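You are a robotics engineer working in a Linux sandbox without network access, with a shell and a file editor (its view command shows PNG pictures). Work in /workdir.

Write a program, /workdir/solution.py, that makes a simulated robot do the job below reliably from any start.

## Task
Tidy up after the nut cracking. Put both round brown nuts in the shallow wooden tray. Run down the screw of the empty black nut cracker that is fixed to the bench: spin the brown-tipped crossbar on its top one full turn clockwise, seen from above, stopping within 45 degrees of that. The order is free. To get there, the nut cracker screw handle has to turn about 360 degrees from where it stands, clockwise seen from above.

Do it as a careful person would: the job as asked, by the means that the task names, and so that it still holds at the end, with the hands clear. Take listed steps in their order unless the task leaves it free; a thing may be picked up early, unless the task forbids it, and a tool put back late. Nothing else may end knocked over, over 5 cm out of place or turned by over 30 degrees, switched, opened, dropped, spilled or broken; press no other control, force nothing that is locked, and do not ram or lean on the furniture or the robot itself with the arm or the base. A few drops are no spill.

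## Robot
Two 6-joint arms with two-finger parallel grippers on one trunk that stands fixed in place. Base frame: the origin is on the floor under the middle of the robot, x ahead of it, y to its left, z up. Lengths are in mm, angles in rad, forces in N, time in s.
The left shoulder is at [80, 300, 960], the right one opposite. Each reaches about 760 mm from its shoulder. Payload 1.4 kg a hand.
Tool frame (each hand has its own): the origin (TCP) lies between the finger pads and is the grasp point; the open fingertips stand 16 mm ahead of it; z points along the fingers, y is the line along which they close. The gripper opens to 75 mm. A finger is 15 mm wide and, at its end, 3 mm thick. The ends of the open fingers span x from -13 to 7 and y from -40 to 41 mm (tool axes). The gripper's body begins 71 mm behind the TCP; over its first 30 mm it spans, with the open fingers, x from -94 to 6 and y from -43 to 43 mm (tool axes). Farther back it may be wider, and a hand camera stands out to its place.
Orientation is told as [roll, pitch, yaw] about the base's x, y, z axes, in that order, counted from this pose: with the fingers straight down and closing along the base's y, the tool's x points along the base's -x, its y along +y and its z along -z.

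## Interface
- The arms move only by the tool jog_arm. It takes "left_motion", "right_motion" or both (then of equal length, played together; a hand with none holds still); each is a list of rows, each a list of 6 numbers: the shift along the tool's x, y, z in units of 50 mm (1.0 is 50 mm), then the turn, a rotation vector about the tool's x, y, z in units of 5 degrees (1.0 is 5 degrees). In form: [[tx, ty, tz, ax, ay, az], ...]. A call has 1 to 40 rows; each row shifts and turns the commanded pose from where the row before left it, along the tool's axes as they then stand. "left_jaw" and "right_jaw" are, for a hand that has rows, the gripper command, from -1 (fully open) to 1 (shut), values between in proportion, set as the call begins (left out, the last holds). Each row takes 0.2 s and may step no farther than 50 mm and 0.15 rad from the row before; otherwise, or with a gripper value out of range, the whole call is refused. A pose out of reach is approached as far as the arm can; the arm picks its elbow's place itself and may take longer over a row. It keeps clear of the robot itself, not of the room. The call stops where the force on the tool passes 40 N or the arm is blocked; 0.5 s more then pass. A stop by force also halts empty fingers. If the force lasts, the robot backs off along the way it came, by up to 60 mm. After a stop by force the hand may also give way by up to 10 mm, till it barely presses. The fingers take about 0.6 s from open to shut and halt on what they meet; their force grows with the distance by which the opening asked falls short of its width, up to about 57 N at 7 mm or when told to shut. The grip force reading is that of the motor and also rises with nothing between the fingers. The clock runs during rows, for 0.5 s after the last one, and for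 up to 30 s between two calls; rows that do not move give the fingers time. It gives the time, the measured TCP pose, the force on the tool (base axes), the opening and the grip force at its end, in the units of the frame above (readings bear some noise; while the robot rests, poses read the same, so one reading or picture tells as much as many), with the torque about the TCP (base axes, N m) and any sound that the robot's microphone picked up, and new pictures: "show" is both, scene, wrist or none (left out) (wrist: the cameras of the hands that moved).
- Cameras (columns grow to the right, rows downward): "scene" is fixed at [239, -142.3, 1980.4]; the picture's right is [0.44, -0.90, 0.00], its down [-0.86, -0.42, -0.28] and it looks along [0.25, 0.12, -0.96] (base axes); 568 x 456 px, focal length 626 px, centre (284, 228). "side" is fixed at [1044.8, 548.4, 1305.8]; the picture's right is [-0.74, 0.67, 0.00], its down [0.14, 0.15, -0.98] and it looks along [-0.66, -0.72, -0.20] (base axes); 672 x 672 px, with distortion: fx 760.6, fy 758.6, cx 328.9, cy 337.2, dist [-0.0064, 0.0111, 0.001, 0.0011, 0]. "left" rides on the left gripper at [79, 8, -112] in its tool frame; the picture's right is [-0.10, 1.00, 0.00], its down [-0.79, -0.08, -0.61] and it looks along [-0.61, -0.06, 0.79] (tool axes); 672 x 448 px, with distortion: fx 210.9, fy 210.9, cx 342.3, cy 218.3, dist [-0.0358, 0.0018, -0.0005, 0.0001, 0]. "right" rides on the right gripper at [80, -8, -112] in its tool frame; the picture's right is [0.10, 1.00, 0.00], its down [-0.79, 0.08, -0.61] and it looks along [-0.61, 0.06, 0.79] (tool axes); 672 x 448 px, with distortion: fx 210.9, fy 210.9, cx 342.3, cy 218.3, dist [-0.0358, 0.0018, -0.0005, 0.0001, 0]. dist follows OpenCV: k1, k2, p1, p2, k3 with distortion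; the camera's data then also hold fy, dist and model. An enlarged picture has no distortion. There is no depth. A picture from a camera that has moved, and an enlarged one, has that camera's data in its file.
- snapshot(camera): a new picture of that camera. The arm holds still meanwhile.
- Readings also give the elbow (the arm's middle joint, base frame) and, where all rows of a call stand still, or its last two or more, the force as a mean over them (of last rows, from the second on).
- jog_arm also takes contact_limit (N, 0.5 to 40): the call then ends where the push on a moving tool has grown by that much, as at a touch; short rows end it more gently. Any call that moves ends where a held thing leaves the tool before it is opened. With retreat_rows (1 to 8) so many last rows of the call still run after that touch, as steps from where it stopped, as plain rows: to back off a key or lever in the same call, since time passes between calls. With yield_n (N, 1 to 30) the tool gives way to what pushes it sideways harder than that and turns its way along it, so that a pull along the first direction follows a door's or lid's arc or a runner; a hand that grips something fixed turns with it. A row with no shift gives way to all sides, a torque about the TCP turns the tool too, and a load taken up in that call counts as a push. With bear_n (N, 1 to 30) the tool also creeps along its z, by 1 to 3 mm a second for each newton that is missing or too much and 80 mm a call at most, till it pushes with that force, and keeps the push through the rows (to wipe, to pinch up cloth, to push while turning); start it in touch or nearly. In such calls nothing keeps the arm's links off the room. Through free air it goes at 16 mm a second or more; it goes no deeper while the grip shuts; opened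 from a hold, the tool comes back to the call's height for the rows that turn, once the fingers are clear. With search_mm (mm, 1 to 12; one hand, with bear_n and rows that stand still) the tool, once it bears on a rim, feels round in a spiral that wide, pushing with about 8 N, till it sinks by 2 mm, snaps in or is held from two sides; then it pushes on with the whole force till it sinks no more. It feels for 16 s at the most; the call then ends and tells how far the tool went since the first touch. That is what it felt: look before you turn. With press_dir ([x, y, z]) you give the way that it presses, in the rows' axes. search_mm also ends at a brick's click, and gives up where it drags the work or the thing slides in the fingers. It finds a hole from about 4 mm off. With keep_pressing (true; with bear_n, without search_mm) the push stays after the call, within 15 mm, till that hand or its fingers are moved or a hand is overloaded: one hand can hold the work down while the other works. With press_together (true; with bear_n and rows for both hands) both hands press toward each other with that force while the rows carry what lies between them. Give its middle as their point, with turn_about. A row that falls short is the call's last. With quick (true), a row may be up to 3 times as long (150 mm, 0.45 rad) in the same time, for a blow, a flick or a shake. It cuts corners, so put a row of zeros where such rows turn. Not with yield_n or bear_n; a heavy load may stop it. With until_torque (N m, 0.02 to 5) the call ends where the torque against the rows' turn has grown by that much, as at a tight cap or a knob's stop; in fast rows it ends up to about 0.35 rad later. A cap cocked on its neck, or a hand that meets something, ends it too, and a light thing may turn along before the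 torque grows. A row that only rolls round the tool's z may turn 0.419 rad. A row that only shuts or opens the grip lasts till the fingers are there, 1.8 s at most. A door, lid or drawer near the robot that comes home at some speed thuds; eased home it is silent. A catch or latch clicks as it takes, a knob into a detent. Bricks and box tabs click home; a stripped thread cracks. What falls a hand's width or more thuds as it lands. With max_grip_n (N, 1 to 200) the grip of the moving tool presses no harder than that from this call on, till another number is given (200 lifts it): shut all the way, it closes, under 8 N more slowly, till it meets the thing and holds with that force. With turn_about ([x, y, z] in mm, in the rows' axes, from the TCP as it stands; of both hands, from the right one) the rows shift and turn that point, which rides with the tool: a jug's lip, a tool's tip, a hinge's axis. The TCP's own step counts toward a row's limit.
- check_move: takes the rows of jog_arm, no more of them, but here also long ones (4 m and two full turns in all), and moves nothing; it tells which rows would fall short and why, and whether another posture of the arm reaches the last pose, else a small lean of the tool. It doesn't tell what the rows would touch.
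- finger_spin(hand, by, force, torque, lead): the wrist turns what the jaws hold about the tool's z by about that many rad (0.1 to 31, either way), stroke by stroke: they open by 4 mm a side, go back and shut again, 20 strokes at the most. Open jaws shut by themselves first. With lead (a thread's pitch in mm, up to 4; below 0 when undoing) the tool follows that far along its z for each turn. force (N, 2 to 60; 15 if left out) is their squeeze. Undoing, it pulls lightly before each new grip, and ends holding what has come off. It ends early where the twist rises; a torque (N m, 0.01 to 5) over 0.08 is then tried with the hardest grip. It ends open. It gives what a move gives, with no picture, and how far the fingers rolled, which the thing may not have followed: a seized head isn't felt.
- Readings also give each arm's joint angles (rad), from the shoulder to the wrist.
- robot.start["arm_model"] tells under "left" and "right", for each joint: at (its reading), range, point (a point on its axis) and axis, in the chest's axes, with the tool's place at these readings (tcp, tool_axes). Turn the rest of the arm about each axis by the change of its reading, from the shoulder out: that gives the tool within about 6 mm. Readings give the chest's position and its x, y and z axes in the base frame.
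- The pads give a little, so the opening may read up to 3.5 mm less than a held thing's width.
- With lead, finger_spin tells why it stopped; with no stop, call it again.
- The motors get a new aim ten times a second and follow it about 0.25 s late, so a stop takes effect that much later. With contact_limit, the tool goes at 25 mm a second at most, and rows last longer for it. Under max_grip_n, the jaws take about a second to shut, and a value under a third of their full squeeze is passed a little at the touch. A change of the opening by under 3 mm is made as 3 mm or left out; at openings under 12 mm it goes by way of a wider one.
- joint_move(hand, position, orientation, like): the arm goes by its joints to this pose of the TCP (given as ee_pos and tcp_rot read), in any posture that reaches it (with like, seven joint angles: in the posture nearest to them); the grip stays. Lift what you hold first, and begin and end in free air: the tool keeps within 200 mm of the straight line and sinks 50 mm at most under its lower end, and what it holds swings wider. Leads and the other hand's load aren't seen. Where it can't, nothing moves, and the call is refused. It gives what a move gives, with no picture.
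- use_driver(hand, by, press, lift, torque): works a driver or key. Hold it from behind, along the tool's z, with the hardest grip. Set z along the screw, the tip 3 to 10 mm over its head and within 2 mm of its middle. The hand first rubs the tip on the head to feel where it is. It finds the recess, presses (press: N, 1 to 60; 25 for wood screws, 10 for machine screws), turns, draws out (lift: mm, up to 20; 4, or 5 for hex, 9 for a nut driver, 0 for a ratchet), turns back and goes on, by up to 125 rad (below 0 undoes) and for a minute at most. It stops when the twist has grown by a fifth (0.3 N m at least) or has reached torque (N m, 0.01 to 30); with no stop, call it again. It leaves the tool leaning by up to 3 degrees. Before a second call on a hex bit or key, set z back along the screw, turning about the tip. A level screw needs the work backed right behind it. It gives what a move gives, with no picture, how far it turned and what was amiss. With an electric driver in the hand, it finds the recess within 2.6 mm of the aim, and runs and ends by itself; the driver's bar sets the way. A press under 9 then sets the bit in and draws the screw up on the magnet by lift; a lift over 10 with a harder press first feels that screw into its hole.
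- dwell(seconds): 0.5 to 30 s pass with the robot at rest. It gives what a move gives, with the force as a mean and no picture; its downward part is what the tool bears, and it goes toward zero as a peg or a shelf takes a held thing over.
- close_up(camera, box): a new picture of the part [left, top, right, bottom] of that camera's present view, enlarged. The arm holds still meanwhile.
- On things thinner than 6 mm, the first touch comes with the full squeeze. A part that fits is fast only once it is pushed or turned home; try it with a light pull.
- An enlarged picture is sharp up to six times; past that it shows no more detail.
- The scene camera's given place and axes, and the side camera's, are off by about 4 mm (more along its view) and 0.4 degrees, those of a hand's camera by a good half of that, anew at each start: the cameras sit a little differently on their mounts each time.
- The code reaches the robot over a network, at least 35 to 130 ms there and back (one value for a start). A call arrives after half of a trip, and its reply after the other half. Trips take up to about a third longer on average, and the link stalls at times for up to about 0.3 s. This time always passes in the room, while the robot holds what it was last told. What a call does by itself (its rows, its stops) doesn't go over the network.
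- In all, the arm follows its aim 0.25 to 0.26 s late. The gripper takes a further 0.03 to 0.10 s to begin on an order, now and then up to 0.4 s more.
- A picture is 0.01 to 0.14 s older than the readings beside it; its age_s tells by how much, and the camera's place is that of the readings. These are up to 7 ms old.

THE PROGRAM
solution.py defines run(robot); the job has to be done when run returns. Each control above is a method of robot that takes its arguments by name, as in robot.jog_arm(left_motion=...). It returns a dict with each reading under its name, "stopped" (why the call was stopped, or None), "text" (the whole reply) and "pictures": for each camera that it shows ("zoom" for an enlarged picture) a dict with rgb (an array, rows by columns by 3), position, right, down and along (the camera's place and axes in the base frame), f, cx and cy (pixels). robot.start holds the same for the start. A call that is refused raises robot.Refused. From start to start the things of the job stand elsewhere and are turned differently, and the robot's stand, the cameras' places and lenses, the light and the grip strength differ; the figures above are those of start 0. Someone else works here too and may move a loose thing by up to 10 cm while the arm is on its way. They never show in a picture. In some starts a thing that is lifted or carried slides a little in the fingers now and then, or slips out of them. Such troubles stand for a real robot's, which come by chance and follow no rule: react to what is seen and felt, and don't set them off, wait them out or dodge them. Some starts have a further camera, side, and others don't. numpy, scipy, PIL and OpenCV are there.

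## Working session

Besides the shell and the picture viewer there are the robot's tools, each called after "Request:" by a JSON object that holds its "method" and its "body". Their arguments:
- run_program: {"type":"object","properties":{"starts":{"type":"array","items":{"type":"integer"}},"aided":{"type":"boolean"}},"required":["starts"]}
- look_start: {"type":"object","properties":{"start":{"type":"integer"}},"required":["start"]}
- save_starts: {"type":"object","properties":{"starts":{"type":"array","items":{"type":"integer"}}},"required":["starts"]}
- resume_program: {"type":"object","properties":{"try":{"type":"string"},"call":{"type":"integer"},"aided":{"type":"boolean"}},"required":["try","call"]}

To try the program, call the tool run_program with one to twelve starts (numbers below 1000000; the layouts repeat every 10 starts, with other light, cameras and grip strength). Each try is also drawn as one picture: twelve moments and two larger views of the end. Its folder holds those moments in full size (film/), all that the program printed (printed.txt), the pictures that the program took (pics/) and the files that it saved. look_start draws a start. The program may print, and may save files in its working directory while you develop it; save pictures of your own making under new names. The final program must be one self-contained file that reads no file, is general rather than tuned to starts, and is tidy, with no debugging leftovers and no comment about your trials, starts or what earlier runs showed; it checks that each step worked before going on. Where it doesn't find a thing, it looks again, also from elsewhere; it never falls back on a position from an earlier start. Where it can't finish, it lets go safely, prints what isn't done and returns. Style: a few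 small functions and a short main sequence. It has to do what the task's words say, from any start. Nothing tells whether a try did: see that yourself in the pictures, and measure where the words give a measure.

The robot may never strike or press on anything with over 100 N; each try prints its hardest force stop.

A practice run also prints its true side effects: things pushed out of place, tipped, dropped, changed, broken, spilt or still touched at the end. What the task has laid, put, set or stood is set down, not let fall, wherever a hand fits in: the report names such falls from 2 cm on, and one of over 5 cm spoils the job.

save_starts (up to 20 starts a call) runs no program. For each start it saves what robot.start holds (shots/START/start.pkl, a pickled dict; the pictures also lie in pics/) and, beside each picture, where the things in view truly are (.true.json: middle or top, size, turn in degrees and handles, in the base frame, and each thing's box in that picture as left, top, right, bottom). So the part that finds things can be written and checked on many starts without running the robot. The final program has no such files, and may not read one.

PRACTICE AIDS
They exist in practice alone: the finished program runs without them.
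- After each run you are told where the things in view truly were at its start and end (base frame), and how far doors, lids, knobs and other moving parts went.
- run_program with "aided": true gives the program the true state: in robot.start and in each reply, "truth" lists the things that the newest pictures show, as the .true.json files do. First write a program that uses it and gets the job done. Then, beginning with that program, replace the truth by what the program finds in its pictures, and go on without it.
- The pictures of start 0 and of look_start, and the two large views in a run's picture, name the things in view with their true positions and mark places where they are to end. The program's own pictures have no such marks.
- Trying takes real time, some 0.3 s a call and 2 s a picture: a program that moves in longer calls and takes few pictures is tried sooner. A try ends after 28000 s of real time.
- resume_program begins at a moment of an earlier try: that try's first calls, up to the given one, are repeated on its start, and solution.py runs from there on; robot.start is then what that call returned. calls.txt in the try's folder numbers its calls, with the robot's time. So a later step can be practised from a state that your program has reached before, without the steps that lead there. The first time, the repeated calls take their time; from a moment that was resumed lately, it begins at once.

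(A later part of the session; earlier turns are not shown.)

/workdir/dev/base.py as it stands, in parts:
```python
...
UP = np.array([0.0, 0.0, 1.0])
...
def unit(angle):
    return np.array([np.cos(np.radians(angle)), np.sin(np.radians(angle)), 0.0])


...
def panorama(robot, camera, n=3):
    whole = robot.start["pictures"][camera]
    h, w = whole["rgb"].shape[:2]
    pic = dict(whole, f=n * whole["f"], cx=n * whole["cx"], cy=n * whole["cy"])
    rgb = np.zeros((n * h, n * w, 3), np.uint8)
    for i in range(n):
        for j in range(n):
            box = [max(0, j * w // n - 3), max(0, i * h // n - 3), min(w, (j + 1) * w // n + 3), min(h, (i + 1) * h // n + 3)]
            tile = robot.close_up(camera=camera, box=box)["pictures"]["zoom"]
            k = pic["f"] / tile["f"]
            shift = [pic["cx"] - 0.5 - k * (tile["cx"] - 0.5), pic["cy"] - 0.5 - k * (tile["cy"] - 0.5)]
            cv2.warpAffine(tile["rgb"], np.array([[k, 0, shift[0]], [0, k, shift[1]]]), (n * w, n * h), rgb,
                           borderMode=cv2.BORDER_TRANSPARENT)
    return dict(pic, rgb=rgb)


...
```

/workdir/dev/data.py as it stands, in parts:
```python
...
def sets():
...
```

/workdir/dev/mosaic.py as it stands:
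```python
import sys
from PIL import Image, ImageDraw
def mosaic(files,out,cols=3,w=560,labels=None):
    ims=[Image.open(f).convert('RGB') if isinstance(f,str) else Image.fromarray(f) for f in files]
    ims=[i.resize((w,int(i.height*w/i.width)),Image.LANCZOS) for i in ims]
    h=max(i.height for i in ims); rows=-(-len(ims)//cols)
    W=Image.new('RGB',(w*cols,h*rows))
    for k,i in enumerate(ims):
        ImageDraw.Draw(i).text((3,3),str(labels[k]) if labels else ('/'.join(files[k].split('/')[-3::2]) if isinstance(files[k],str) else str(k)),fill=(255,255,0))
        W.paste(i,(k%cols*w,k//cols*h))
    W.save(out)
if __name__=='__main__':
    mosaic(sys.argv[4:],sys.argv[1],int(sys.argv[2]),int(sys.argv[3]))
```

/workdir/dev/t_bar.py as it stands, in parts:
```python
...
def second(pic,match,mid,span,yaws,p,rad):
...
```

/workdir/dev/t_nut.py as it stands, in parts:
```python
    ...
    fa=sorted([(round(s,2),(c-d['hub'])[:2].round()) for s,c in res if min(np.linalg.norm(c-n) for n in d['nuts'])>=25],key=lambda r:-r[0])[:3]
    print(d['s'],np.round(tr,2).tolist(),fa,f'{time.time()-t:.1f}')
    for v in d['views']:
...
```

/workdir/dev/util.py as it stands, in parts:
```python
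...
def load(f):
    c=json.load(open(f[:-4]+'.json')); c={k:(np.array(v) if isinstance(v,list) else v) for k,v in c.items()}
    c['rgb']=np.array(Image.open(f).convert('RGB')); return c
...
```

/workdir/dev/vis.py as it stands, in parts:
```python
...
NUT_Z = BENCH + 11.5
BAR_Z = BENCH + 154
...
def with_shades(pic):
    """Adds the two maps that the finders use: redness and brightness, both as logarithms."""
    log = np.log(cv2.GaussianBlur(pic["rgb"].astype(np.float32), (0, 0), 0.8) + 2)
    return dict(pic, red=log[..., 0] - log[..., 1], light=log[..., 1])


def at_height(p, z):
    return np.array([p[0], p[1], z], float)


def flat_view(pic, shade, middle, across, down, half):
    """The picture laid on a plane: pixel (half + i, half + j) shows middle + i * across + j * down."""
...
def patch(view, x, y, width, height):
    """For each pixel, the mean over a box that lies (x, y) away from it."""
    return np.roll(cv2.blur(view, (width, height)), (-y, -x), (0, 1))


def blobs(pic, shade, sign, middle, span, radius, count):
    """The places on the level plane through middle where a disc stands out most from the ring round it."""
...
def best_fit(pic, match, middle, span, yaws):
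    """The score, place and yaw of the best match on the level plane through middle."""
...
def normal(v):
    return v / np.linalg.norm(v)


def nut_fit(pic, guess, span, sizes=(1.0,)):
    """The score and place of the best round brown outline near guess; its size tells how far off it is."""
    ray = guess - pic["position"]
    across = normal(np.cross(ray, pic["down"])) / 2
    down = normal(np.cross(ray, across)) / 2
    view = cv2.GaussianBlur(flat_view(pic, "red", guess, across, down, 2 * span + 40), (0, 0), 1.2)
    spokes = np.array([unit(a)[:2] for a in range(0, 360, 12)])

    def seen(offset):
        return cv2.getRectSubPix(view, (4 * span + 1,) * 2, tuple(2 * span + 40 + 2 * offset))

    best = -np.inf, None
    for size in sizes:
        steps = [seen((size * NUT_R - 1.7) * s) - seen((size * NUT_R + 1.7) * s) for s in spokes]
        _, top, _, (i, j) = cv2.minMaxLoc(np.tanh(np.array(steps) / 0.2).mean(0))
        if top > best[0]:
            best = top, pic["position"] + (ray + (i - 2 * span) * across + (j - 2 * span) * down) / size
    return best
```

View /tmp/m.png

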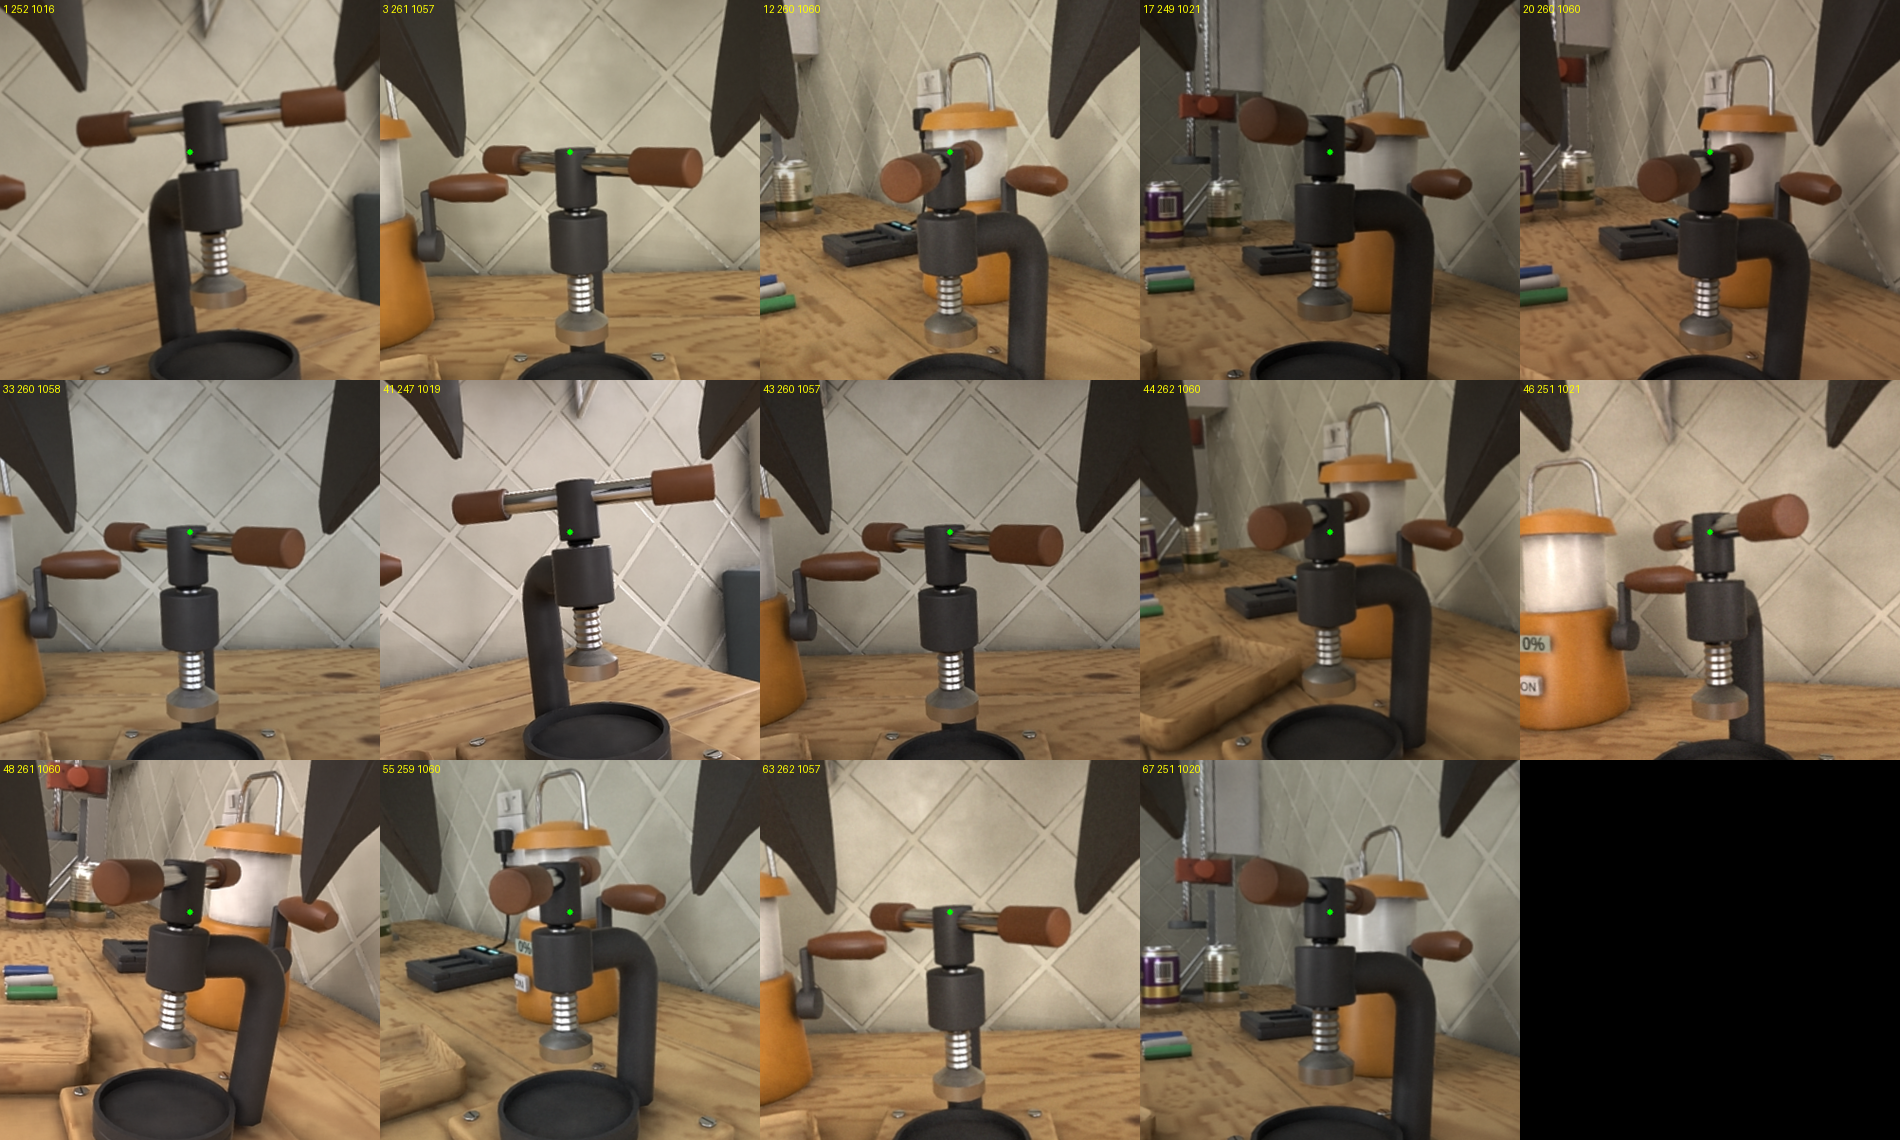

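```bash
cd /workdir/dev; python3 - <<'E'
s=open('vis.py').read()
s=s[:s.index('def nut_fit')]
s+='''def outline_fit(pic, shade, guess, outline, span, sizes=(1.0,), rolls=(0,)):
    """The score and place of the best fit of an outline (rows of point and normal); its size tells the distance."""
    ray, half, best = guess - pic["position"], 2 * span + 100, (-np.inf, None)
    for roll in rolls:
        across = Rotation.from_rotvec(np.radians(roll) * normal(ray)).apply(normal(np.cross(ray, UP))) / 2
        down = np.cross(normal(ray), across)
        view = cv2.GaussianBlur(flat_view(pic, shade, guess, across, down, half), (0, 0), 1.2)
        for size in sizes:
            inner, outer = (np.array([cv2.getRectSubPix(view, (4 * span + 1,) * 2, tuple(half + 2 * size * p + s * n))
                                      for p, n in outline]) for s in (-2.4, 2.4))
            _, top, _, (i, j) = cv2.minMaxLoc(np.tanh((inner - outer) / 0.2).mean(0))
            if top > best[0]:
                best = top, pic["position"] + (ray + (i - 2 * span) * across + (j - 2 * span) * down) / size
    return best
'''
open('vis.py','w').write(s)
E
cat > t_out.py <<'E'
from vis import *; from data import *; import time
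from mosaic import mosaic
np.set_printoptions(suppress=True,precision=1,linewidth=200)
def ell(a,b,angs): return np.array([(unit(t)[:2]*[a,b],unit(t)[:2]) for t in angs])
POST=np.array([((s*x,y),(s*nx,ny)) for s in(-1,1) for x,y,nx,ny in
  [(3,-33,0,-1),(8,-33,0,-1),(10,16+17,0,1),(13.5,32.5,0,1),(13.5,2,0,-1)]*2+[(11,y,1,0) for y in range(-30,-3,5)]+[(16,y,1,0) for y in range(5,32,5)]],float)
if __name__=='__main__':
  E={}
  ims=[];lab=[]
  for d in sets():
    for v in d['views']:
        z=with_shades(v['zoom']); z['dark']=-z['light']/2
        if v['kind']=='nut':
            n=v['target'];ray=normal(n-z['position']); D=np.linalg.norm(n-z['position'])
            for k,o in dict(circ=ell(12.5,12.5,range(0,360,12)),ell=ell(12.1,12.9,range(0,360,12)),notop=ell(12.1,12.9,range(-36,217,9)),sides=ell(12.1,12.9,[*range(-24,25,6),*range(156,205,6),60,90,120,240,270,300])).items():
                s,c=outline_fit(z,'red',n,o,25,np.arange(.88,1.15,.01)); E.setdefault(k,[]).append((s*100,(c-n)@ray/D*100))
        else:
            n=at_height(d['hub'],1009); t=time.time()
            s,c=outline_fit(z,'dark',n,POST,35,np.arange(.88,1.15,.02),range(-6,7,3)); ray=normal(n-z['position'])
            print(d['s'],round(s,2),round((c-n)@ray,1),c-n,round(time.time()-t,1))
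            ray=normal(c-z['position']);a=normal(np.cross(ray,UP)); b=np.cross(ray,a)
            im=np.clip(flat_view(z,'rgb',c,a/3,b/3,150)*1.5,0,255).astype('u1')
            for p,_ in POST: cv2.circle(im,tuple((150+3*p).astype(int)),1,(0,255,0),-1)
            ims.append(im); lab.append(d['s'])
  mosaic(ims,'/tmp/m.png',5,300,lab)
  for k,e in E.items(): e=np.array(e); print(k,e.mean(0),e.std(0),e.min(0),e.max(0))
E
python3 t_out.py
```

```text
1 0.83 -0.0 [-3.8 -8.9 18.6] 0.2
3 0.87 5.3 [ 4.8 -3.4 -5.3] 0.1
12 0.53 -0.0 [-1.6  2.4 -4.6] 0.1
17 0.63 -4.9 [-5.   0.8 11.9] 0.1
20 0.62 0.0 [-1.3  0.1 -5.9] 0.1
33 0.87 5.3 [ 4.6  1.2 -4. ] 0.1
41 0.82 5.1 [ 2.5 -8.  20.4] 0.1
43 0.86 5.3 [ 4.5  2.2 -4.1] 0.1
44 0.57 -0.0 [ 0.7  4.  10.3] 0.1
46 0.6 5.1 [ 5.6 -0.1  2.9] 0.1
48 0.62 -5.1 [-2.8  3.6 20. ] 0.1
55 0.66 -5.1 [-2.2  4.6 19. ] 0.1
63 0.86 5.4 [ 4.9 -2.3 -3.9] 0.1
67 0.61 -4.9 [-5.1  0.7 10.4] 0.1
circ [73.3  0.7] [3.  2.6] [62.9 -3.8] [79.9 12.4]
ell [74.5  0.6] [3.3 2.8] [62.  -3.8] [81.3 13.6]
notop [77.3  0.7] [3.1 2.7] [68.4 -4.8] [82.2 12.4]
sides [75.5  0.9] [4.3 2.4] [61.  -2.9] [82.2 11.1]
```

View /tmp/m.png

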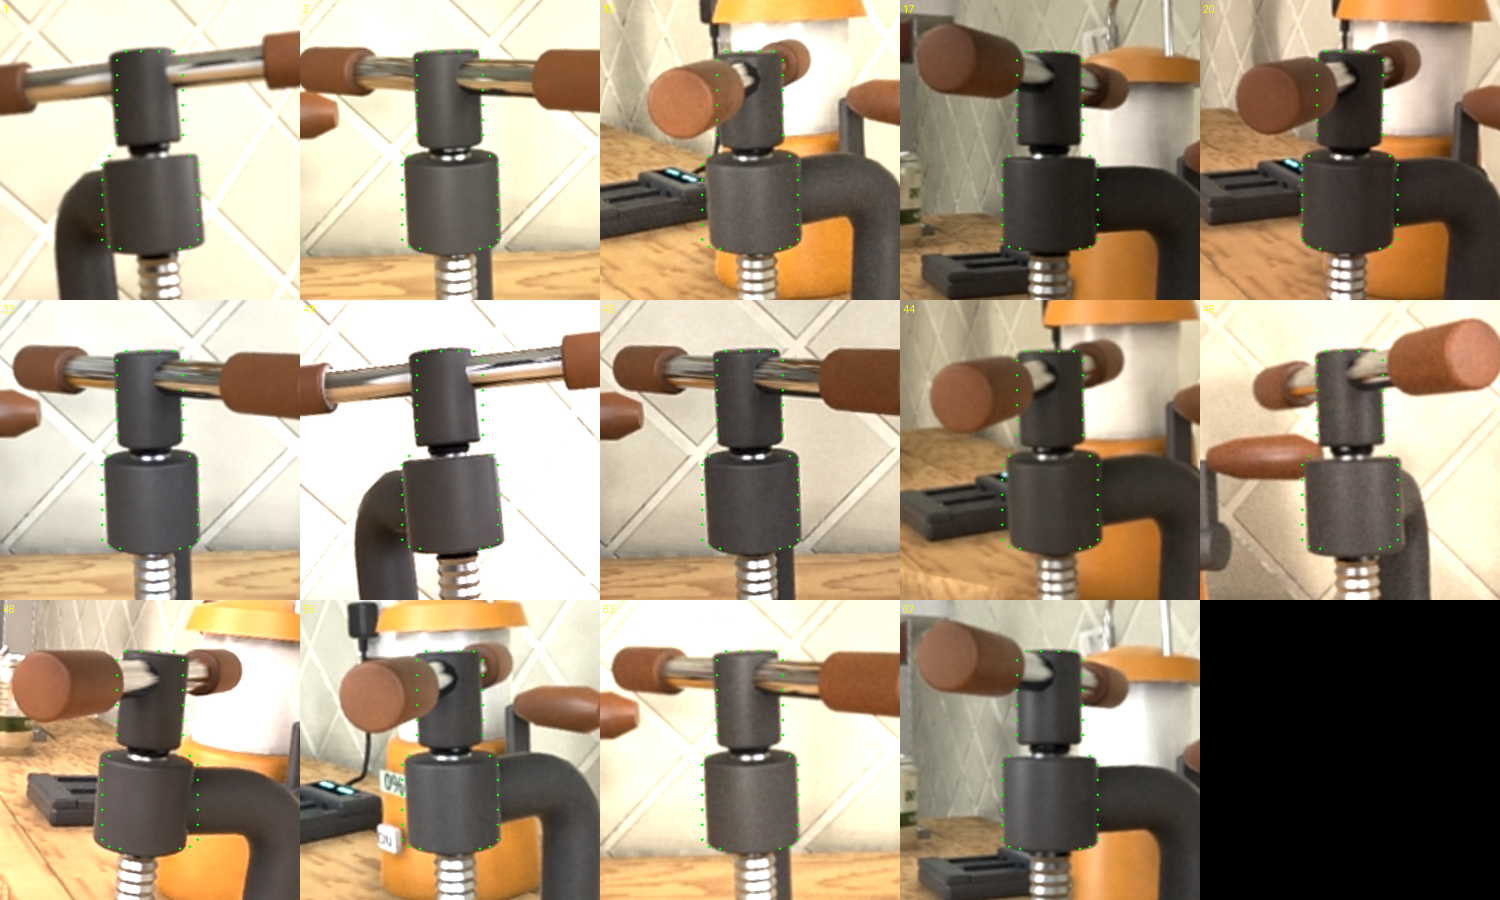

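```bash
cd /workdir/dev; cat > t_out2.py <<'E'
from t_out import *
E={}
for d in sets():
    for v in d['views']:
        if v['kind']!='nut': continue
        z=with_shades(v['zoom']); 
        lg=np.log(cv2.GaussianBlur(z['rgb'].astype('f4'),(0,0),.8)+2)
        z['a']=z['red']-.15*z['light']; z['b']=z['red']-.3*z['light']; z['c']=2*lg[...,1]*-1+lg[...,0]+.7*lg[...,2]; z['d']=lg[...,0]+.5*lg[...,2]-1.5*lg[...,1]
        n=v['target'];ray=normal(n-z['position']); D=np.linalg.norm(n-z['position'])
        if d['s']==46 and 'im' not in E and D<210:
            a=normal(np.cross(ray,UP)); b=np.cross(ray,a)
            ims=[np.clip(flat_view(z,'rgb',n,a/5,b/5,150)*2.,0,255).astype('u1')]
            for k in ('red','light','a','b','c','d'):
                r=flat_view(z,k,n,a/5,b/5,150); ims.append(cv2.applyColorMap(cv2.normalize(r,None,0,255,cv2.NORM_MINMAX).astype('u1'),cv2.COLORMAP_TURBO)[...,::-1].copy())
            mosaic(ims,'/tmp/m.png',7,260); E['im']=[(0,0)]
        for k in ('red','a','b','c','d'):
            s,c=outline_fit(z,k,n,ell(12.1,12.9,range(0,360,12)),25,np.arange(.88,1.15,.01)); E.setdefault(k,[]).append((s*100,(c-n)@ray/D*100))
for k,e in E.items(): e=np.array(e); print(k,e.mean(0),e.std(0),e.min(0),e.max(0))
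E
python3 t_out2.py
```

```text
red [74.5  0.6] [3.3 2.8] [62.  -3.8] [81.3 13.6]
a [86.3  0.2] [4.5 2.7] [70.2 -3.8] [92.4 12.4]
b [91.8  0.2] [5.6 2.6] [68.5 -3.8] [96.9 11.1]
c [81.3 -0.4] [8.2 2. ] [55.3 -3.8] [90.5  4.2]
d [55.2  0.6] [3.9 2.1] [47.7 -2.9] [64.3  5.3]
im [0. 0.] [0. 0.] [0 0] [0 0]
```

View /tmp/m.png

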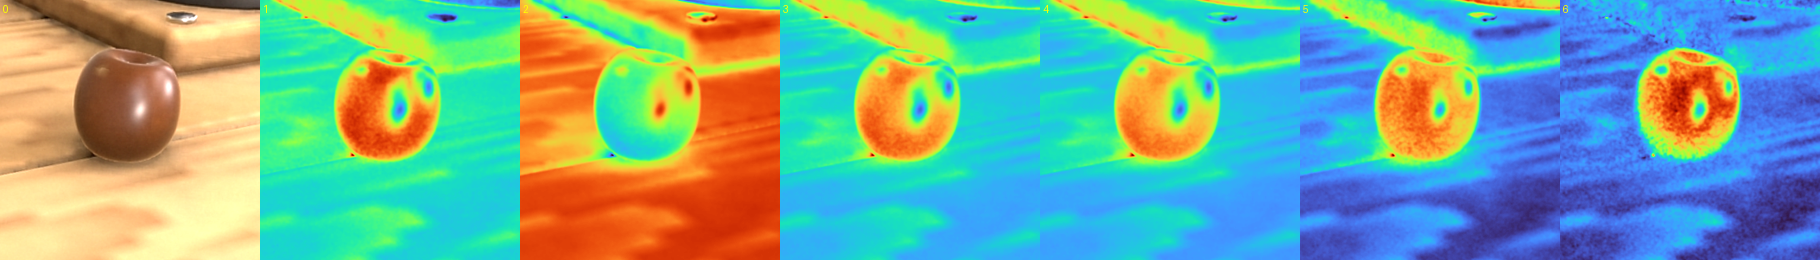

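```bash
cd /workdir/dev; cat > t_out3.py <<'E'
from t_out import *
import sys
def shades(pic,kb,kl):
    z=with_shades(pic); lg=np.log(cv2.GaussianBlur(z['rgb'].astype('f4'),(0,0),.8)+2)
    z['brown']=z['red']+kb*(lg[...,2]-lg[...,1])-kl*lg[...,1]; return z
D=list(sets())
for kb,kl in ((.35,0),(.5,0),(.35,.1),(.5,.1),(.5,.2),(.7,.1)):
    E=[];T=[];F=[]
    for d in D:
        p=shades(d['pano'],kb,kl)
        res=[outline_fit(p,'brown',c,ell(12.1,12.1,range(0,360,12)),8) for _,c in blobs(p,'brown',1,at_height(d['hub'],NUT_Z),450,12,60)]
        T+=[max([s for s,c in res if np.linalg.norm(c-n)<25]+[0]) for n in d['nuts']]
        F.append(max(s for s,c in res if min(np.linalg.norm(c-n) for n in d['nuts'])>=25))
        for v in d['views']:
            if v['kind']!='nut': continue
            z=shades(v['zoom'],kb,kl)
            n=v['target'];ray=normal(n-z['position']); L=np.linalg.norm(n-z['position'])
            s,c=outline_fit(z,'brown',n,ell(12.1,12.9,range(0,360,12)),25,np.arange(.88,1.15,.01)); E.append((s*100,(c-n)@ray/L*100))
    e=np.array(E); print(kb,kl,e.mean(0),e.std(0),e.min(0),e.max(0),'scene true',np.sort(T)[:4]*100,'false',np.sort(F)[-4:]*100)
E
python3 t_out3.py
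```

```text
0.35 0 [62.3  0.3] [3.2 2.1] [53.6 -3.8] [70.7  5.3] scene true [47.8 49.6 50.5 51.5] false [44.3 44.5 45.8 47.8]
0.5 0 [55.2  0.6] [3.9 2.1] [47.7 -2.9] [64.3  5.3] scene true [40.4 40.9 41.7 43.9] false [40.6 40.9 44.2 44.3]
0.35 0.1 [75.1 -0. ] [4.7 2. ] [61.5 -3.8] [83.3  4.2] scene true [59.9 61.  61.3 61.5] false [44.6 48.8 50.8 51. ]
0.5 0.1 [69.9  0. ] [5.3 1.9] [55.8 -2.9] [79.1  4.2] scene true [51.6 53.8 55.4 55.7] false [42.1 48.4 49.6 51.2]
0.5 0.2 [79.6 -0.2] [6.4 2. ] [58.4 -3.8] [88.1  4.2] scene true [58.8 61.  62.7 66. ] false [50.9 56.1 56.6 62.7]
0.7 0.1 [61.2  0.1] [6.7 2. ] [43.3 -2.9] [72.   4.2] scene true [40.6 42.9 43.  43.4] false [48.2 48.9 49.3 50. ]
```

```bash
cd /workdir/dev; python3 - <<'E'
s=open('vis.py').read()
s=s.replace('''    return dict(pic, red=log[..., 0] - log[..., 1], light=log[..., 1])''','''    r, g, b = np.moveaxis(log, -1, 0)
    return dict(pic, red=r - g, brown=r + 0.35 * b - 1.45 * g, dark=-g / 2, light=g)''')
open('vis.py','w').write(s)
E
cat > t_bar2.py <<'E'
from t_out import *
from t_bar import second
def bar2(view):
    brown, red, dark, terms = view("brown"), view("red"), view("dark"), []
    for s in (-1, 1):
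        around = [patch(brown, 54 * s, -16, 29, 7), patch(brown, 54 * s, 16, 29, 7), patch(brown, 80 * s, 0, 7, 15)]
        terms += [patch(brown, 54 * s, 0, 29, 15) - np.median(around, 0), (patch(red, 54 * s, 0, 29, 15) - patch(red, 22*s, 0, 29, 7)) / 2,
          (patch(red, 54 * s, 0, 29, 15) - patch(red, 0, 0, 17, 17)) / 2]
    return 0.7 * np.min(terms, 0) + 0.3 * np.mean(terms, 0)
def bar3(view):
    brown, red, terms = view("brown"), view("red"), []
    for s in (-1, 1):
        tip=patch(brown, 54 * s, 0, 29, 13)
        terms += [tip - patch(brown, 54 * s, -15, 29, 7), tip - patch(brown, 54 * s, 15, 29, 7), tip- patch(brown, 80 * s, 0, 7, 15), (patch(red, 54 * s, 0, 29, 15) - patch(red, 22*s, 0, 29, 7)) / 2,
          (patch(red, 54 * s, 0, 29, 15) - patch(red, 0, 0, 17, 17)) / 2]
    return np.mean(np.sort(terms,0)[:5],0)
ims=[];lab=[]
for d in sets():
    p=with_shades(d['pano']); mid=np.array([550,0,BAR_Z]); print(d['s'],end=' ')
    for m in (bar_match,bar2,bar3):
        t=time.time(); s,c,y=best_fit(p,m,mid,600,range(0,180,6)); t=time.time()-t
        s2,o=second(p,m,mid,600,range(0,180,6),d['hub'],40)
        print(f'| {s:.3f} off {np.linalg.norm((c-d["hub"])[:2]):.0f} false {s2:.3f} {t:.1f}s',end=' ')
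    print()
    res=[outline_fit(p,'brown',c,ell(12.1,12.1,range(0,360,12)),8) for _,c in blobs(p,'brown',1,at_height(d['hub'],NUT_Z),450,12,60)]
    for s,c in sorted(res,key=lambda r:-r[0])[:4]:
        ray=normal(c-p['position']);a=normal(np.cross(ray,UP)); b=np.cross(ray,a)
        ims.append(flat_view(p,'rgb',c,a/2,b/2,60)); lab.append(f"{d['s']} {s:.2f}")
mosaic(ims,'/tmp/m.png',12,130,lab)
E
python3 t_bar2.py
```

```text
Still running in the background as job /tmp/bash_jobs.1000/a6618c0aaeef (pid 2785).
```

View /tmp/m.png

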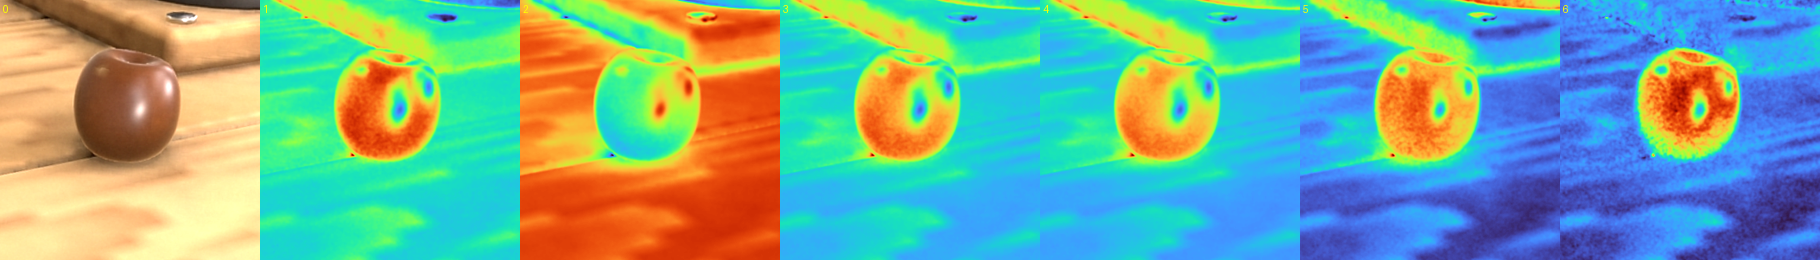

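```bash
cat /tmp/bash_jobs.1000/a6618c0aaeef/stdout
```

```text
1 | 0.143 off 7 false 0.111 5.2s | 0.149 off 6 false 0.133 7.3s | 0.143 off 5 false 0.115 6.2s 
3 | 0.153 off 5 false 0.139 5.4s | 0.163 off 5 false 0.080 7.0s | 0.162 off 3 false 0.057 6.8s 
12 | 0.158 off 1 false 0.116 5.8s | 0.175 off 2 false 0.084 7.6s | 0.175 off 3 false 0.085 6.6s 
17 | 0.163 off 10 false 0.150 6.2s | 0.172 off 11 false 0.160 8.2s | 0.192 off 611 false 0.192 7.8s 
20 | 0.165 off 5 false 0.125 6.2s | 0.164 off 4 false 0.137 8.7s | 0.173 off 5 false 0.080 7.8s 
33 | 0.133 off 20 false 0.113 5.9s | 0.157 off 18 false 0.085 7.4s | 0.158 off 17 false 0.128 6.7s 
41 | 0.117 off 350 false 0.117 6.0s | 0.164 off 352 false 0.164 7.3s | 0.132 off 9 false 0.075 6.6s 
43 | 0.147 off 778 false 0.147 5.8s | 0.116 off 14 false 0.100 7.4s | 0.107 off 12 false 0.068 7.0s 
44 | 0.165 off 11 false 0.119 5.9s | 0.167 off 11 false 0.157 7.5s | 0.175 off 10 false 0.072 6.7s 
46 | 0.161 off 2 false 0.112 6.0s | 0.168 off 2 false 0.153 7.5s | 0.165 off 2 false 0.122 6.9s 
48 | 0.169 off 7 false 0.147 5.8s | 0.171 off 333 false 0.171 7.3s | 0.174 off 8 false 0.144 7.0s 
55 | 0.178 off 9 false 0.167 6.1s | 0.165 off 9 false 0.153 7.8s | 0.169 off 8 false 0.137 6.7s 
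63 | 0.160 off 10 false 0.150 5.9s | 0.160 off 10 false 0.073 7.3s | 0.157 off 8 false 0.064 7.7s 
67 | 0.174 off 4 false 0.122 6.3s | 0.170 off 4 false 0.158 8.0s | 0.172 off 3 false 0.101 6.9s 
```

View /tmp/m.png

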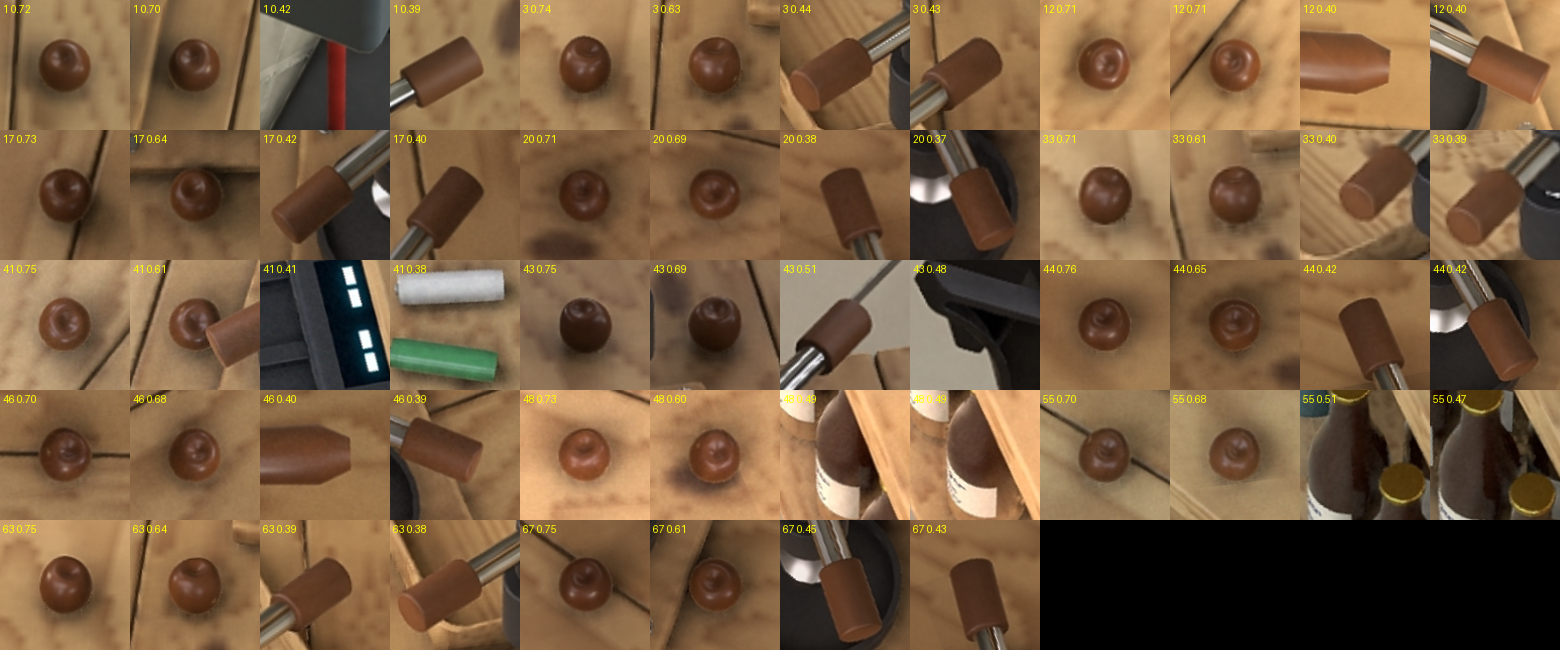

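```bash
cd /workdir/dev; cat > t_bar3.py <<'E'
from t_out import *
import pickle,json
def bar3(view):
    brown, red, terms = view("brown"), view("red"), []
    for s in (-1, 1):
        tip=patch(brown, 54 * s, 0, 29, 13); tr=patch(red, 54 * s, 0, 29, 13)
        terms += [tip - patch(brown, 54 * s, -15, 29, 7), tip - patch(brown, 54 * s, 15, 29, 7), tip- patch(brown, 80 * s, 0, 7, 15), (tr - patch(red, 22*s, 0, 29, 7)) / 2,
          (tr - patch(red, 0, 0, 17, 17)) / 2]
    return np.mean(np.sort(terms,0)[:5],0)
def raw():
    for s in range(80):
        d=pickle.load(open(f'/workdir/shots/{s}/start.pkl','rb')); 
        hub={0:(636,-141),1:(700,0),2:(601,-177),3:(500,350),4:(566,-141),5:(636,-212),6:(700,-100),7:(707,-71),8:(601,-106),9:(566,-141)}[s%10]
        yield dict(s=s,pano=d['pictures']['scene'],hub=np.array([*hub,1035.]))
if __name__=='__main__':
  for d in [*sets(),*list(raw())[::2]]:
    p=with_shades(d['pano']); p['black']=p['dark']-p['red']; t=time.time()
    B=list(blobs(p,'black',1,np.array([550,0,CUP_Z]),650,41,40))
    rank=[(k,round(top,2),int(np.linalg.norm((c-d['hub'])[:2]))) for k,(top,c) in enumerate(B) if np.linalg.norm((c-d['hub'])[:2])<40]
    res=[(*best_fit(p,bar3,at_height(c,BAR_Z),20,range(0,180,6)),top) for top,c in B]
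    tr=[round(s,3) for s,c,y,top in res if np.linalg.norm((c-d['hub'])[:2])<30]; fa=max((round(s,3),round(top,2)) for s,c,y,top in res if np.linalg.norm((c-d['hub'])[:2])>=30)
    print(d['s'],rank,tr,fa,f'{time.time()-t:.1f}')
E
timeout 550 python3 t_bar3.py
```

```text
1 [(0, 0.48, 5)] [0.146] (0.111, 0.13) 7.1
3 [(0, 0.44, 9)] [0.162] (0.029, 0.24) 7.0
12 [(0, 0.45, 3)] [0.176] (0.045, 0.23) 7.2
17 [(3, 0.34, 31), (22, 0.15, 30)] [0.068, 0.164] (0.152, 0.17) 7.1
20 [(1, 0.35, 8)] [0.173] (0.053, 0.21) 7.2
33 [(0, 0.41, 8)] [0.16] (0.047, 0.32) 7.0
41 [(1, 0.37, 9)] [0.134] (0.057, 0.15) 7.2
43 [(8, 0.32, 15)] [0.109] (0.058, 0.31) 7.3
44 [(1, 0.37, 8)] [0.174] (0.038, 0.18) 7.4
46 [(1, 0.51, 2)] [0.166] (0.057, 0.16) 7.5
48 [(1, 0.38, 11)] [0.174] (0.077, 0.15) 7.3
55 [(2, 0.41, 11)] [0.169] (0.054, 0.23) 7.5
63 [(0, 0.46, 15)] [0.158] (0.029, 0.24) 7.0
67 [(4, 0.36, 5)] [0.171] (0.106, 0.55) 7.0
0 [(12, 0.25, 12)] [0.162] (0.043, 0.34) 7.0
2 [(1, 0.35, 15)] [0.148] (0.038, 0.15) 6.9
4 [(6, 0.31, 7)] [0.16] (0.064, 0.18) 7.1
6 [(1, 0.43, 8)] [0.159] (0.046, 0.16) 7.3
8 [(0, 0.46, 3)] [0.166] (0.038, 0.15) 7.1
10 [(0, 0.42, 10)] [0.174] (0.039, 0.18) 6.6
12 [(0, 0.43, 3)] [0.16] (0.039, 0.23) 7.0
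14 [(1, 0.37, 7)] [0.151] (0.025, 0.18) 7.3
16 [(3, 0.36, 1)] [0.136] (0.047, 0.18) 7.3
18 [(4, 0.34, 12)] [0.161] (0.035, 0.32) 7.4
20 [(4, 0.3, 8)] [0.156] (0.05, 0.24) 7.4
22 [(4, 0.32, 12)] [0.159] (0.039, 0.24) 7.1
24 [(1, 0.41, 8)] [0.167] (0.043, 0.18) 7.1
26 [(1, 0.44, 5)] [0.16] (0.158, 0.15) 7.2
28 [(2, 0.36, 10)] [0.144] (0.075, 0.14) 7.1
30 [(2, 0.34, 10)] [0.158] (0.037, 0.17) 6.9
32 [(0, 0.51, 1)] [0.164] (0.167, 0.18) 7.0
34 [(1, 0.42, 6)] [0.161] (0.094, 0.24) 7.0
36 [(1, 0.43, 6)] [0.148] (0.048, 0.16) 6.8
38 [(2, 0.35, 11)] [0.165] (0.045, 0.18) 6.9
40 [(0, 0.47, 6)] [0.169] (0.107, 0.22) 6.6
42 [(0, 0.47, 5)] [0.156] (0.147, 0.16) 6.6
44 [(2, 0.36, 9)] [0.163] (0.049, 0.19) 6.7
46 [(1, 0.48, 2)] [0.153] (0.064, 0.18) 6.8
48 [(1, 0.37, 11)] [0.166] (0.042, 0.16) 6.9
50 [(29, 0.19, 11)] [0.03, 0.155] (0.046, 0.24) 6.9
52 [(0, 0.43, 7)] [0.158] (0.05, 0.14) 6.8
54 [(1, 0.35, 6)] [0.151] (0.053, 0.25) 6.9
56 [(1, 0.5, 14)] [0.143] (0.032, 0.24) 7.3
58 [(24, 0.17, 29)] [0.068, 0.066] (0.03, 0.22) 6.8
60 [(1, 0.35, 2)] [0.153] (0.034, 0.18) 6.9
62 [(0, 0.49, 7)] [0.156] (0.075, 0.16) 7.1
64 [(4, 0.33, 9)] [0.165] (0.04, 0.16) 7.1
66 [(1, 0.41, 2)] [0.156] (0.047, 0.18) 7.0
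68 [(1, 0.44, 2)] [0.167] (0.085, 0.22) 6.9
70 [(2, 0.36, 2)] [0.153] (0.045, 0.14) 6.8
72 [(0, 0.44, 8)] [0.167] (0.161, 0.18) 7.1
74 [(1, 0.41, 10)] [0.165] (0.054, 0.39) 6.9
76 [(1, 0.42, 5)] [0.152] (0.043, 0.17) 7.0
78 [(0, 0.43, 10)] [0.163] (0.054, 0.17) 7.0
```

```bash
cd /workdir/dev; cat > t_bar4.py <<'E'
from t_bar3 import *
def fit(pic, match, middle, span, yaws, avoid=None):
    best = -np.inf, None, None; false=-9
    for yaw in yaws:
        score = match(lambda shade, z=middle[2]: flat_view(pic, shade, at_height(middle,z), unit(yaw), unit(yaw + 90), span + 95))[95:-95, 95:-95].copy()
        _, top, _, (i, j) = cv2.minMaxLoc(score)
        if top > best[0]:
            best = top, middle + (i - span) * unit(yaw) + (j - span) * unit(yaw + 90), float(yaw)
        d=avoid-middle; cv2.circle(score,(int(d@unit(yaw))+span,int(d@unit(yaw+90))+span),70,-9,-1); false=max(false,score.max())
    return best,false
def bar4(view):
    brown, red, ends = view("brown"), view("red"), []
    for s in (-1, 1):
        tip = [patch(v, 54 * s, 0, 29, 13) for v in (brown, red)]
        steps = [tip[0] - patch(brown, *box) for box in ((54 * s, -15, 29, 7), (54 * s, 15, 29, 7), (80 * s, 0, 7, 15))]
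        steps += [(tip[1] - patch(red, *box)) / 2 for box in ((22 * s, 0, 29, 7), (0, 0, 17, 17))]
        ends.append(sum(np.minimum(step / 0.15, 1) for step in steps) / 5)
    black = view("dark", CUP_Z) - view("red", CUP_Z)
    cup = patch(black, 0, 0, 61, 61) - patch(black, 0, 0, 105, 105)
    return np.minimum(*ends) * np.clip(cup / 0.15, 0, 1)
if __name__=='__main__':
  for d in [*sets(),*list(raw())[::2]]:
    p=with_shades(d['pano']); t=time.time()
    (s,c,y),f=fit(p,bar4,np.array([550,0,BAR_Z]),600,range(0,180,6),d['hub'])
    print(d['s'],f"{s:.2f} off {np.linalg.norm((c-d['hub'])[:2]):.0f} false {f:.2f} {time.time()-t:.0f}s",end=' | ',flush=True)
E
timeout 570 python3 t_bar4.py
```

```text
1 0.97 off 5 false 0.32 4s | 3 1.00 off 3 false 0.42 4s | 12 1.00 off 5 false 0.39 4s | 17 1.00 off 9 false 0.39 4s | 20 0.89 off 11 false 0.42 4s | 33 0.99 off 18 false 0.40 4s | 41 0.91 off 10 false 0.45 4s | 43 0.64 off 764 false 0.64 4s | 44 1.00 off 10 false 0.47 4s | 46 1.00 off 2 false 0.46 4s | 48 1.00 off 7 false 0.41 4s | 55 1.00 off 8 false 0.40 4s | 63 0.99 off 8 false 0.44 4s | 67 0.90 off 5 false 0.66 4s | 0 0.95 off 9 false 0.57 4s | 2 0.97 off 15 false 0.34 4s | 4 0.93 off 9 false 0.55 4s | 6 1.00 off 10 false 0.53 4s | 8 1.00 off 5 false 0.36 4s | 10 1.00 off 8 false 0.31 4s | 12 1.00 off 3 false 0.34 4s | 14 0.99 off 7 false 0.31 4s | 16 0.94 off 3 false 0.45 4s | 18 0.98 off 11 false 0.58 4s | 20 0.78 off 12 false 0.42 4s | 22 1.00 off 5 false 0.35 4s | 24 1.00 off 6 false 0.45 4s | 26 1.00 off 5 false 0.61 4s | 28 0.97 off 6 false 0.41 4s | 30 0.97 off 11 false 0.38 4s | 32 1.00 off 4 false 0.84 4s | 34 1.00 off 6 false 0.76 4s | 36 0.99 off 4 false 0.54 4s | 38 0.95 off 12 false 0.40 4s | 40 1.00 off 10 false 0.54 4s | 42 0.99 off 7 false 0.53 4s | 44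 0.99 off 10 false 0.41 4s | 46 0.99 off 3 false 0.43 4s | 48 0.99 off 8 false 0.43 4s | 50 0.71 off 5 false 0.54 4s | 52 0.99 off 8 false 0.35 4s | 54 0.98 off 6 false 0.35 4s | 56 0.97 off 15 false 0.40 4s | 58 0.77 off 8 false 0.36 4s | 60 0.98 off 1 false 0.40 4s | 62 0.98 off 5 false 0.53 4s | 64 1.00 off 4 false 0.46 4s | 66 1.00 off 2 false 0.37 4s | 68 1.00 off 6 false 0.58 4s | 70 0.98 off 3 false 0.44 4s | 72 1.00 off 8 false 0.48 4s | 74 0.99 off 6 false 0.49 4s | 76 1.00 off 6 false 0.52 4s | 78 1.00 off 9 false 0.34 4s | 
```

```bash
cd /workdir/dev; cat > t_bar5.py <<'E'
from t_bar4 import *
ims=[]
S=[d for d in sets() if d['s'] in (43,20)]+[d for d in raw() if d['s'] in (43,50,58,32)]
for d in S:
    p=with_shades(d['pano'])
    (s,c,y),f=fit(p,bar4,at_height(d['hub'],BAR_Z),25,range(0,180,3),d['hub'])
    V=lambda shade,z=BAR_Z:flat_view(p,shade,at_height(c,z),unit(y),unit(y+90),100)
    brown,red=V('brown'),V('red'); o=[]
    for k in (-1,1):
        tip = [patch(v, 54 * k, 0, 29, 13) for v in (brown, red)]
        steps = [tip[0] - patch(brown, *box) for box in ((54 * k, -15, 29, 7), (54 * k, 15, 29, 7), (80 * k, 0, 7, 15))]
        steps += [(tip[1] - patch(red, *box)) / 2 for box in ((22 * k, 0, 29, 7), (0, 0, 17, 17))]
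        o.append([round(float(x[100,100]),2) for x in steps])
    black = V("dark", CUP_Z) - V("red", CUP_Z)
    print(d['s'],round(s,2),o,(patch(black, 0, 0, 61, 61) - patch(black, 0, 0, 105, 105))[100,100],p['position'])
    ims+=[V('rgb'),V('rgb',CUP_Z)]
    if d['s'] in(43,32):
        (s,c,y),f=fit(p,lambda v:bar4(v),np.array([550,0,BAR_Z]),600,range(0,180,6),d['hub']); print(s,c)
        ims+=[V('rgb'),V('rgb',CUP_Z)]
mosaic(ims,'/tmp/m.png',8,200)
E
timeout 570 python3 t_bar5.py
```

```text
20 0.89 [[0.14, 0.2, 0.17, 0.16, 0.17], [0.16, 0.18, 0.19, 0.13, 0.15]] 0.13574362 [ 259.9    9.2 1993.6]
43 0.64 [[0.2, 0.15, 0.08, 0.11, 0.11], [0.11, 0.14, 0.08, 0.13, 0.15]] 0.12199664 [ 652.3 1233.1 1877.5]
0.6350962519645691 [  68. -280. 1034.]
32 1.0 [[0.2, 0.16, 0.19, 0.18, 0.17], [0.21, 0.15, 0.25, 0.17, 0.17]] 0.27442575 [ 395.5  137.  1994.5]
1.0 [ 604. -180. 1034.]
43 0.63 [[0.22, 0.14, 0.11, 0.08, 0.07], [0.03, 0.12, 0.13, 0.13, 0.13]] 0.13154769 [ 652.3 1233.1 1877.5]
0.6324054598808289 [ 505.4  364.4 1034. ]
50 0.71 [[0.17, 0.13, 0.17, 0.15, 0.17], [0.17, 0.15, 0.15, 0.13, 0.15]] 0.10974765 [ 265.  -197.2 1975.3]
58 0.77 [[0.21, 0.08, 0.19, 0.15, 0.16], [0.16, 0.12, 0.14, 0.12, 0.15]] 0.12947202 [ 297.6 -244.5 1953.2]
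```

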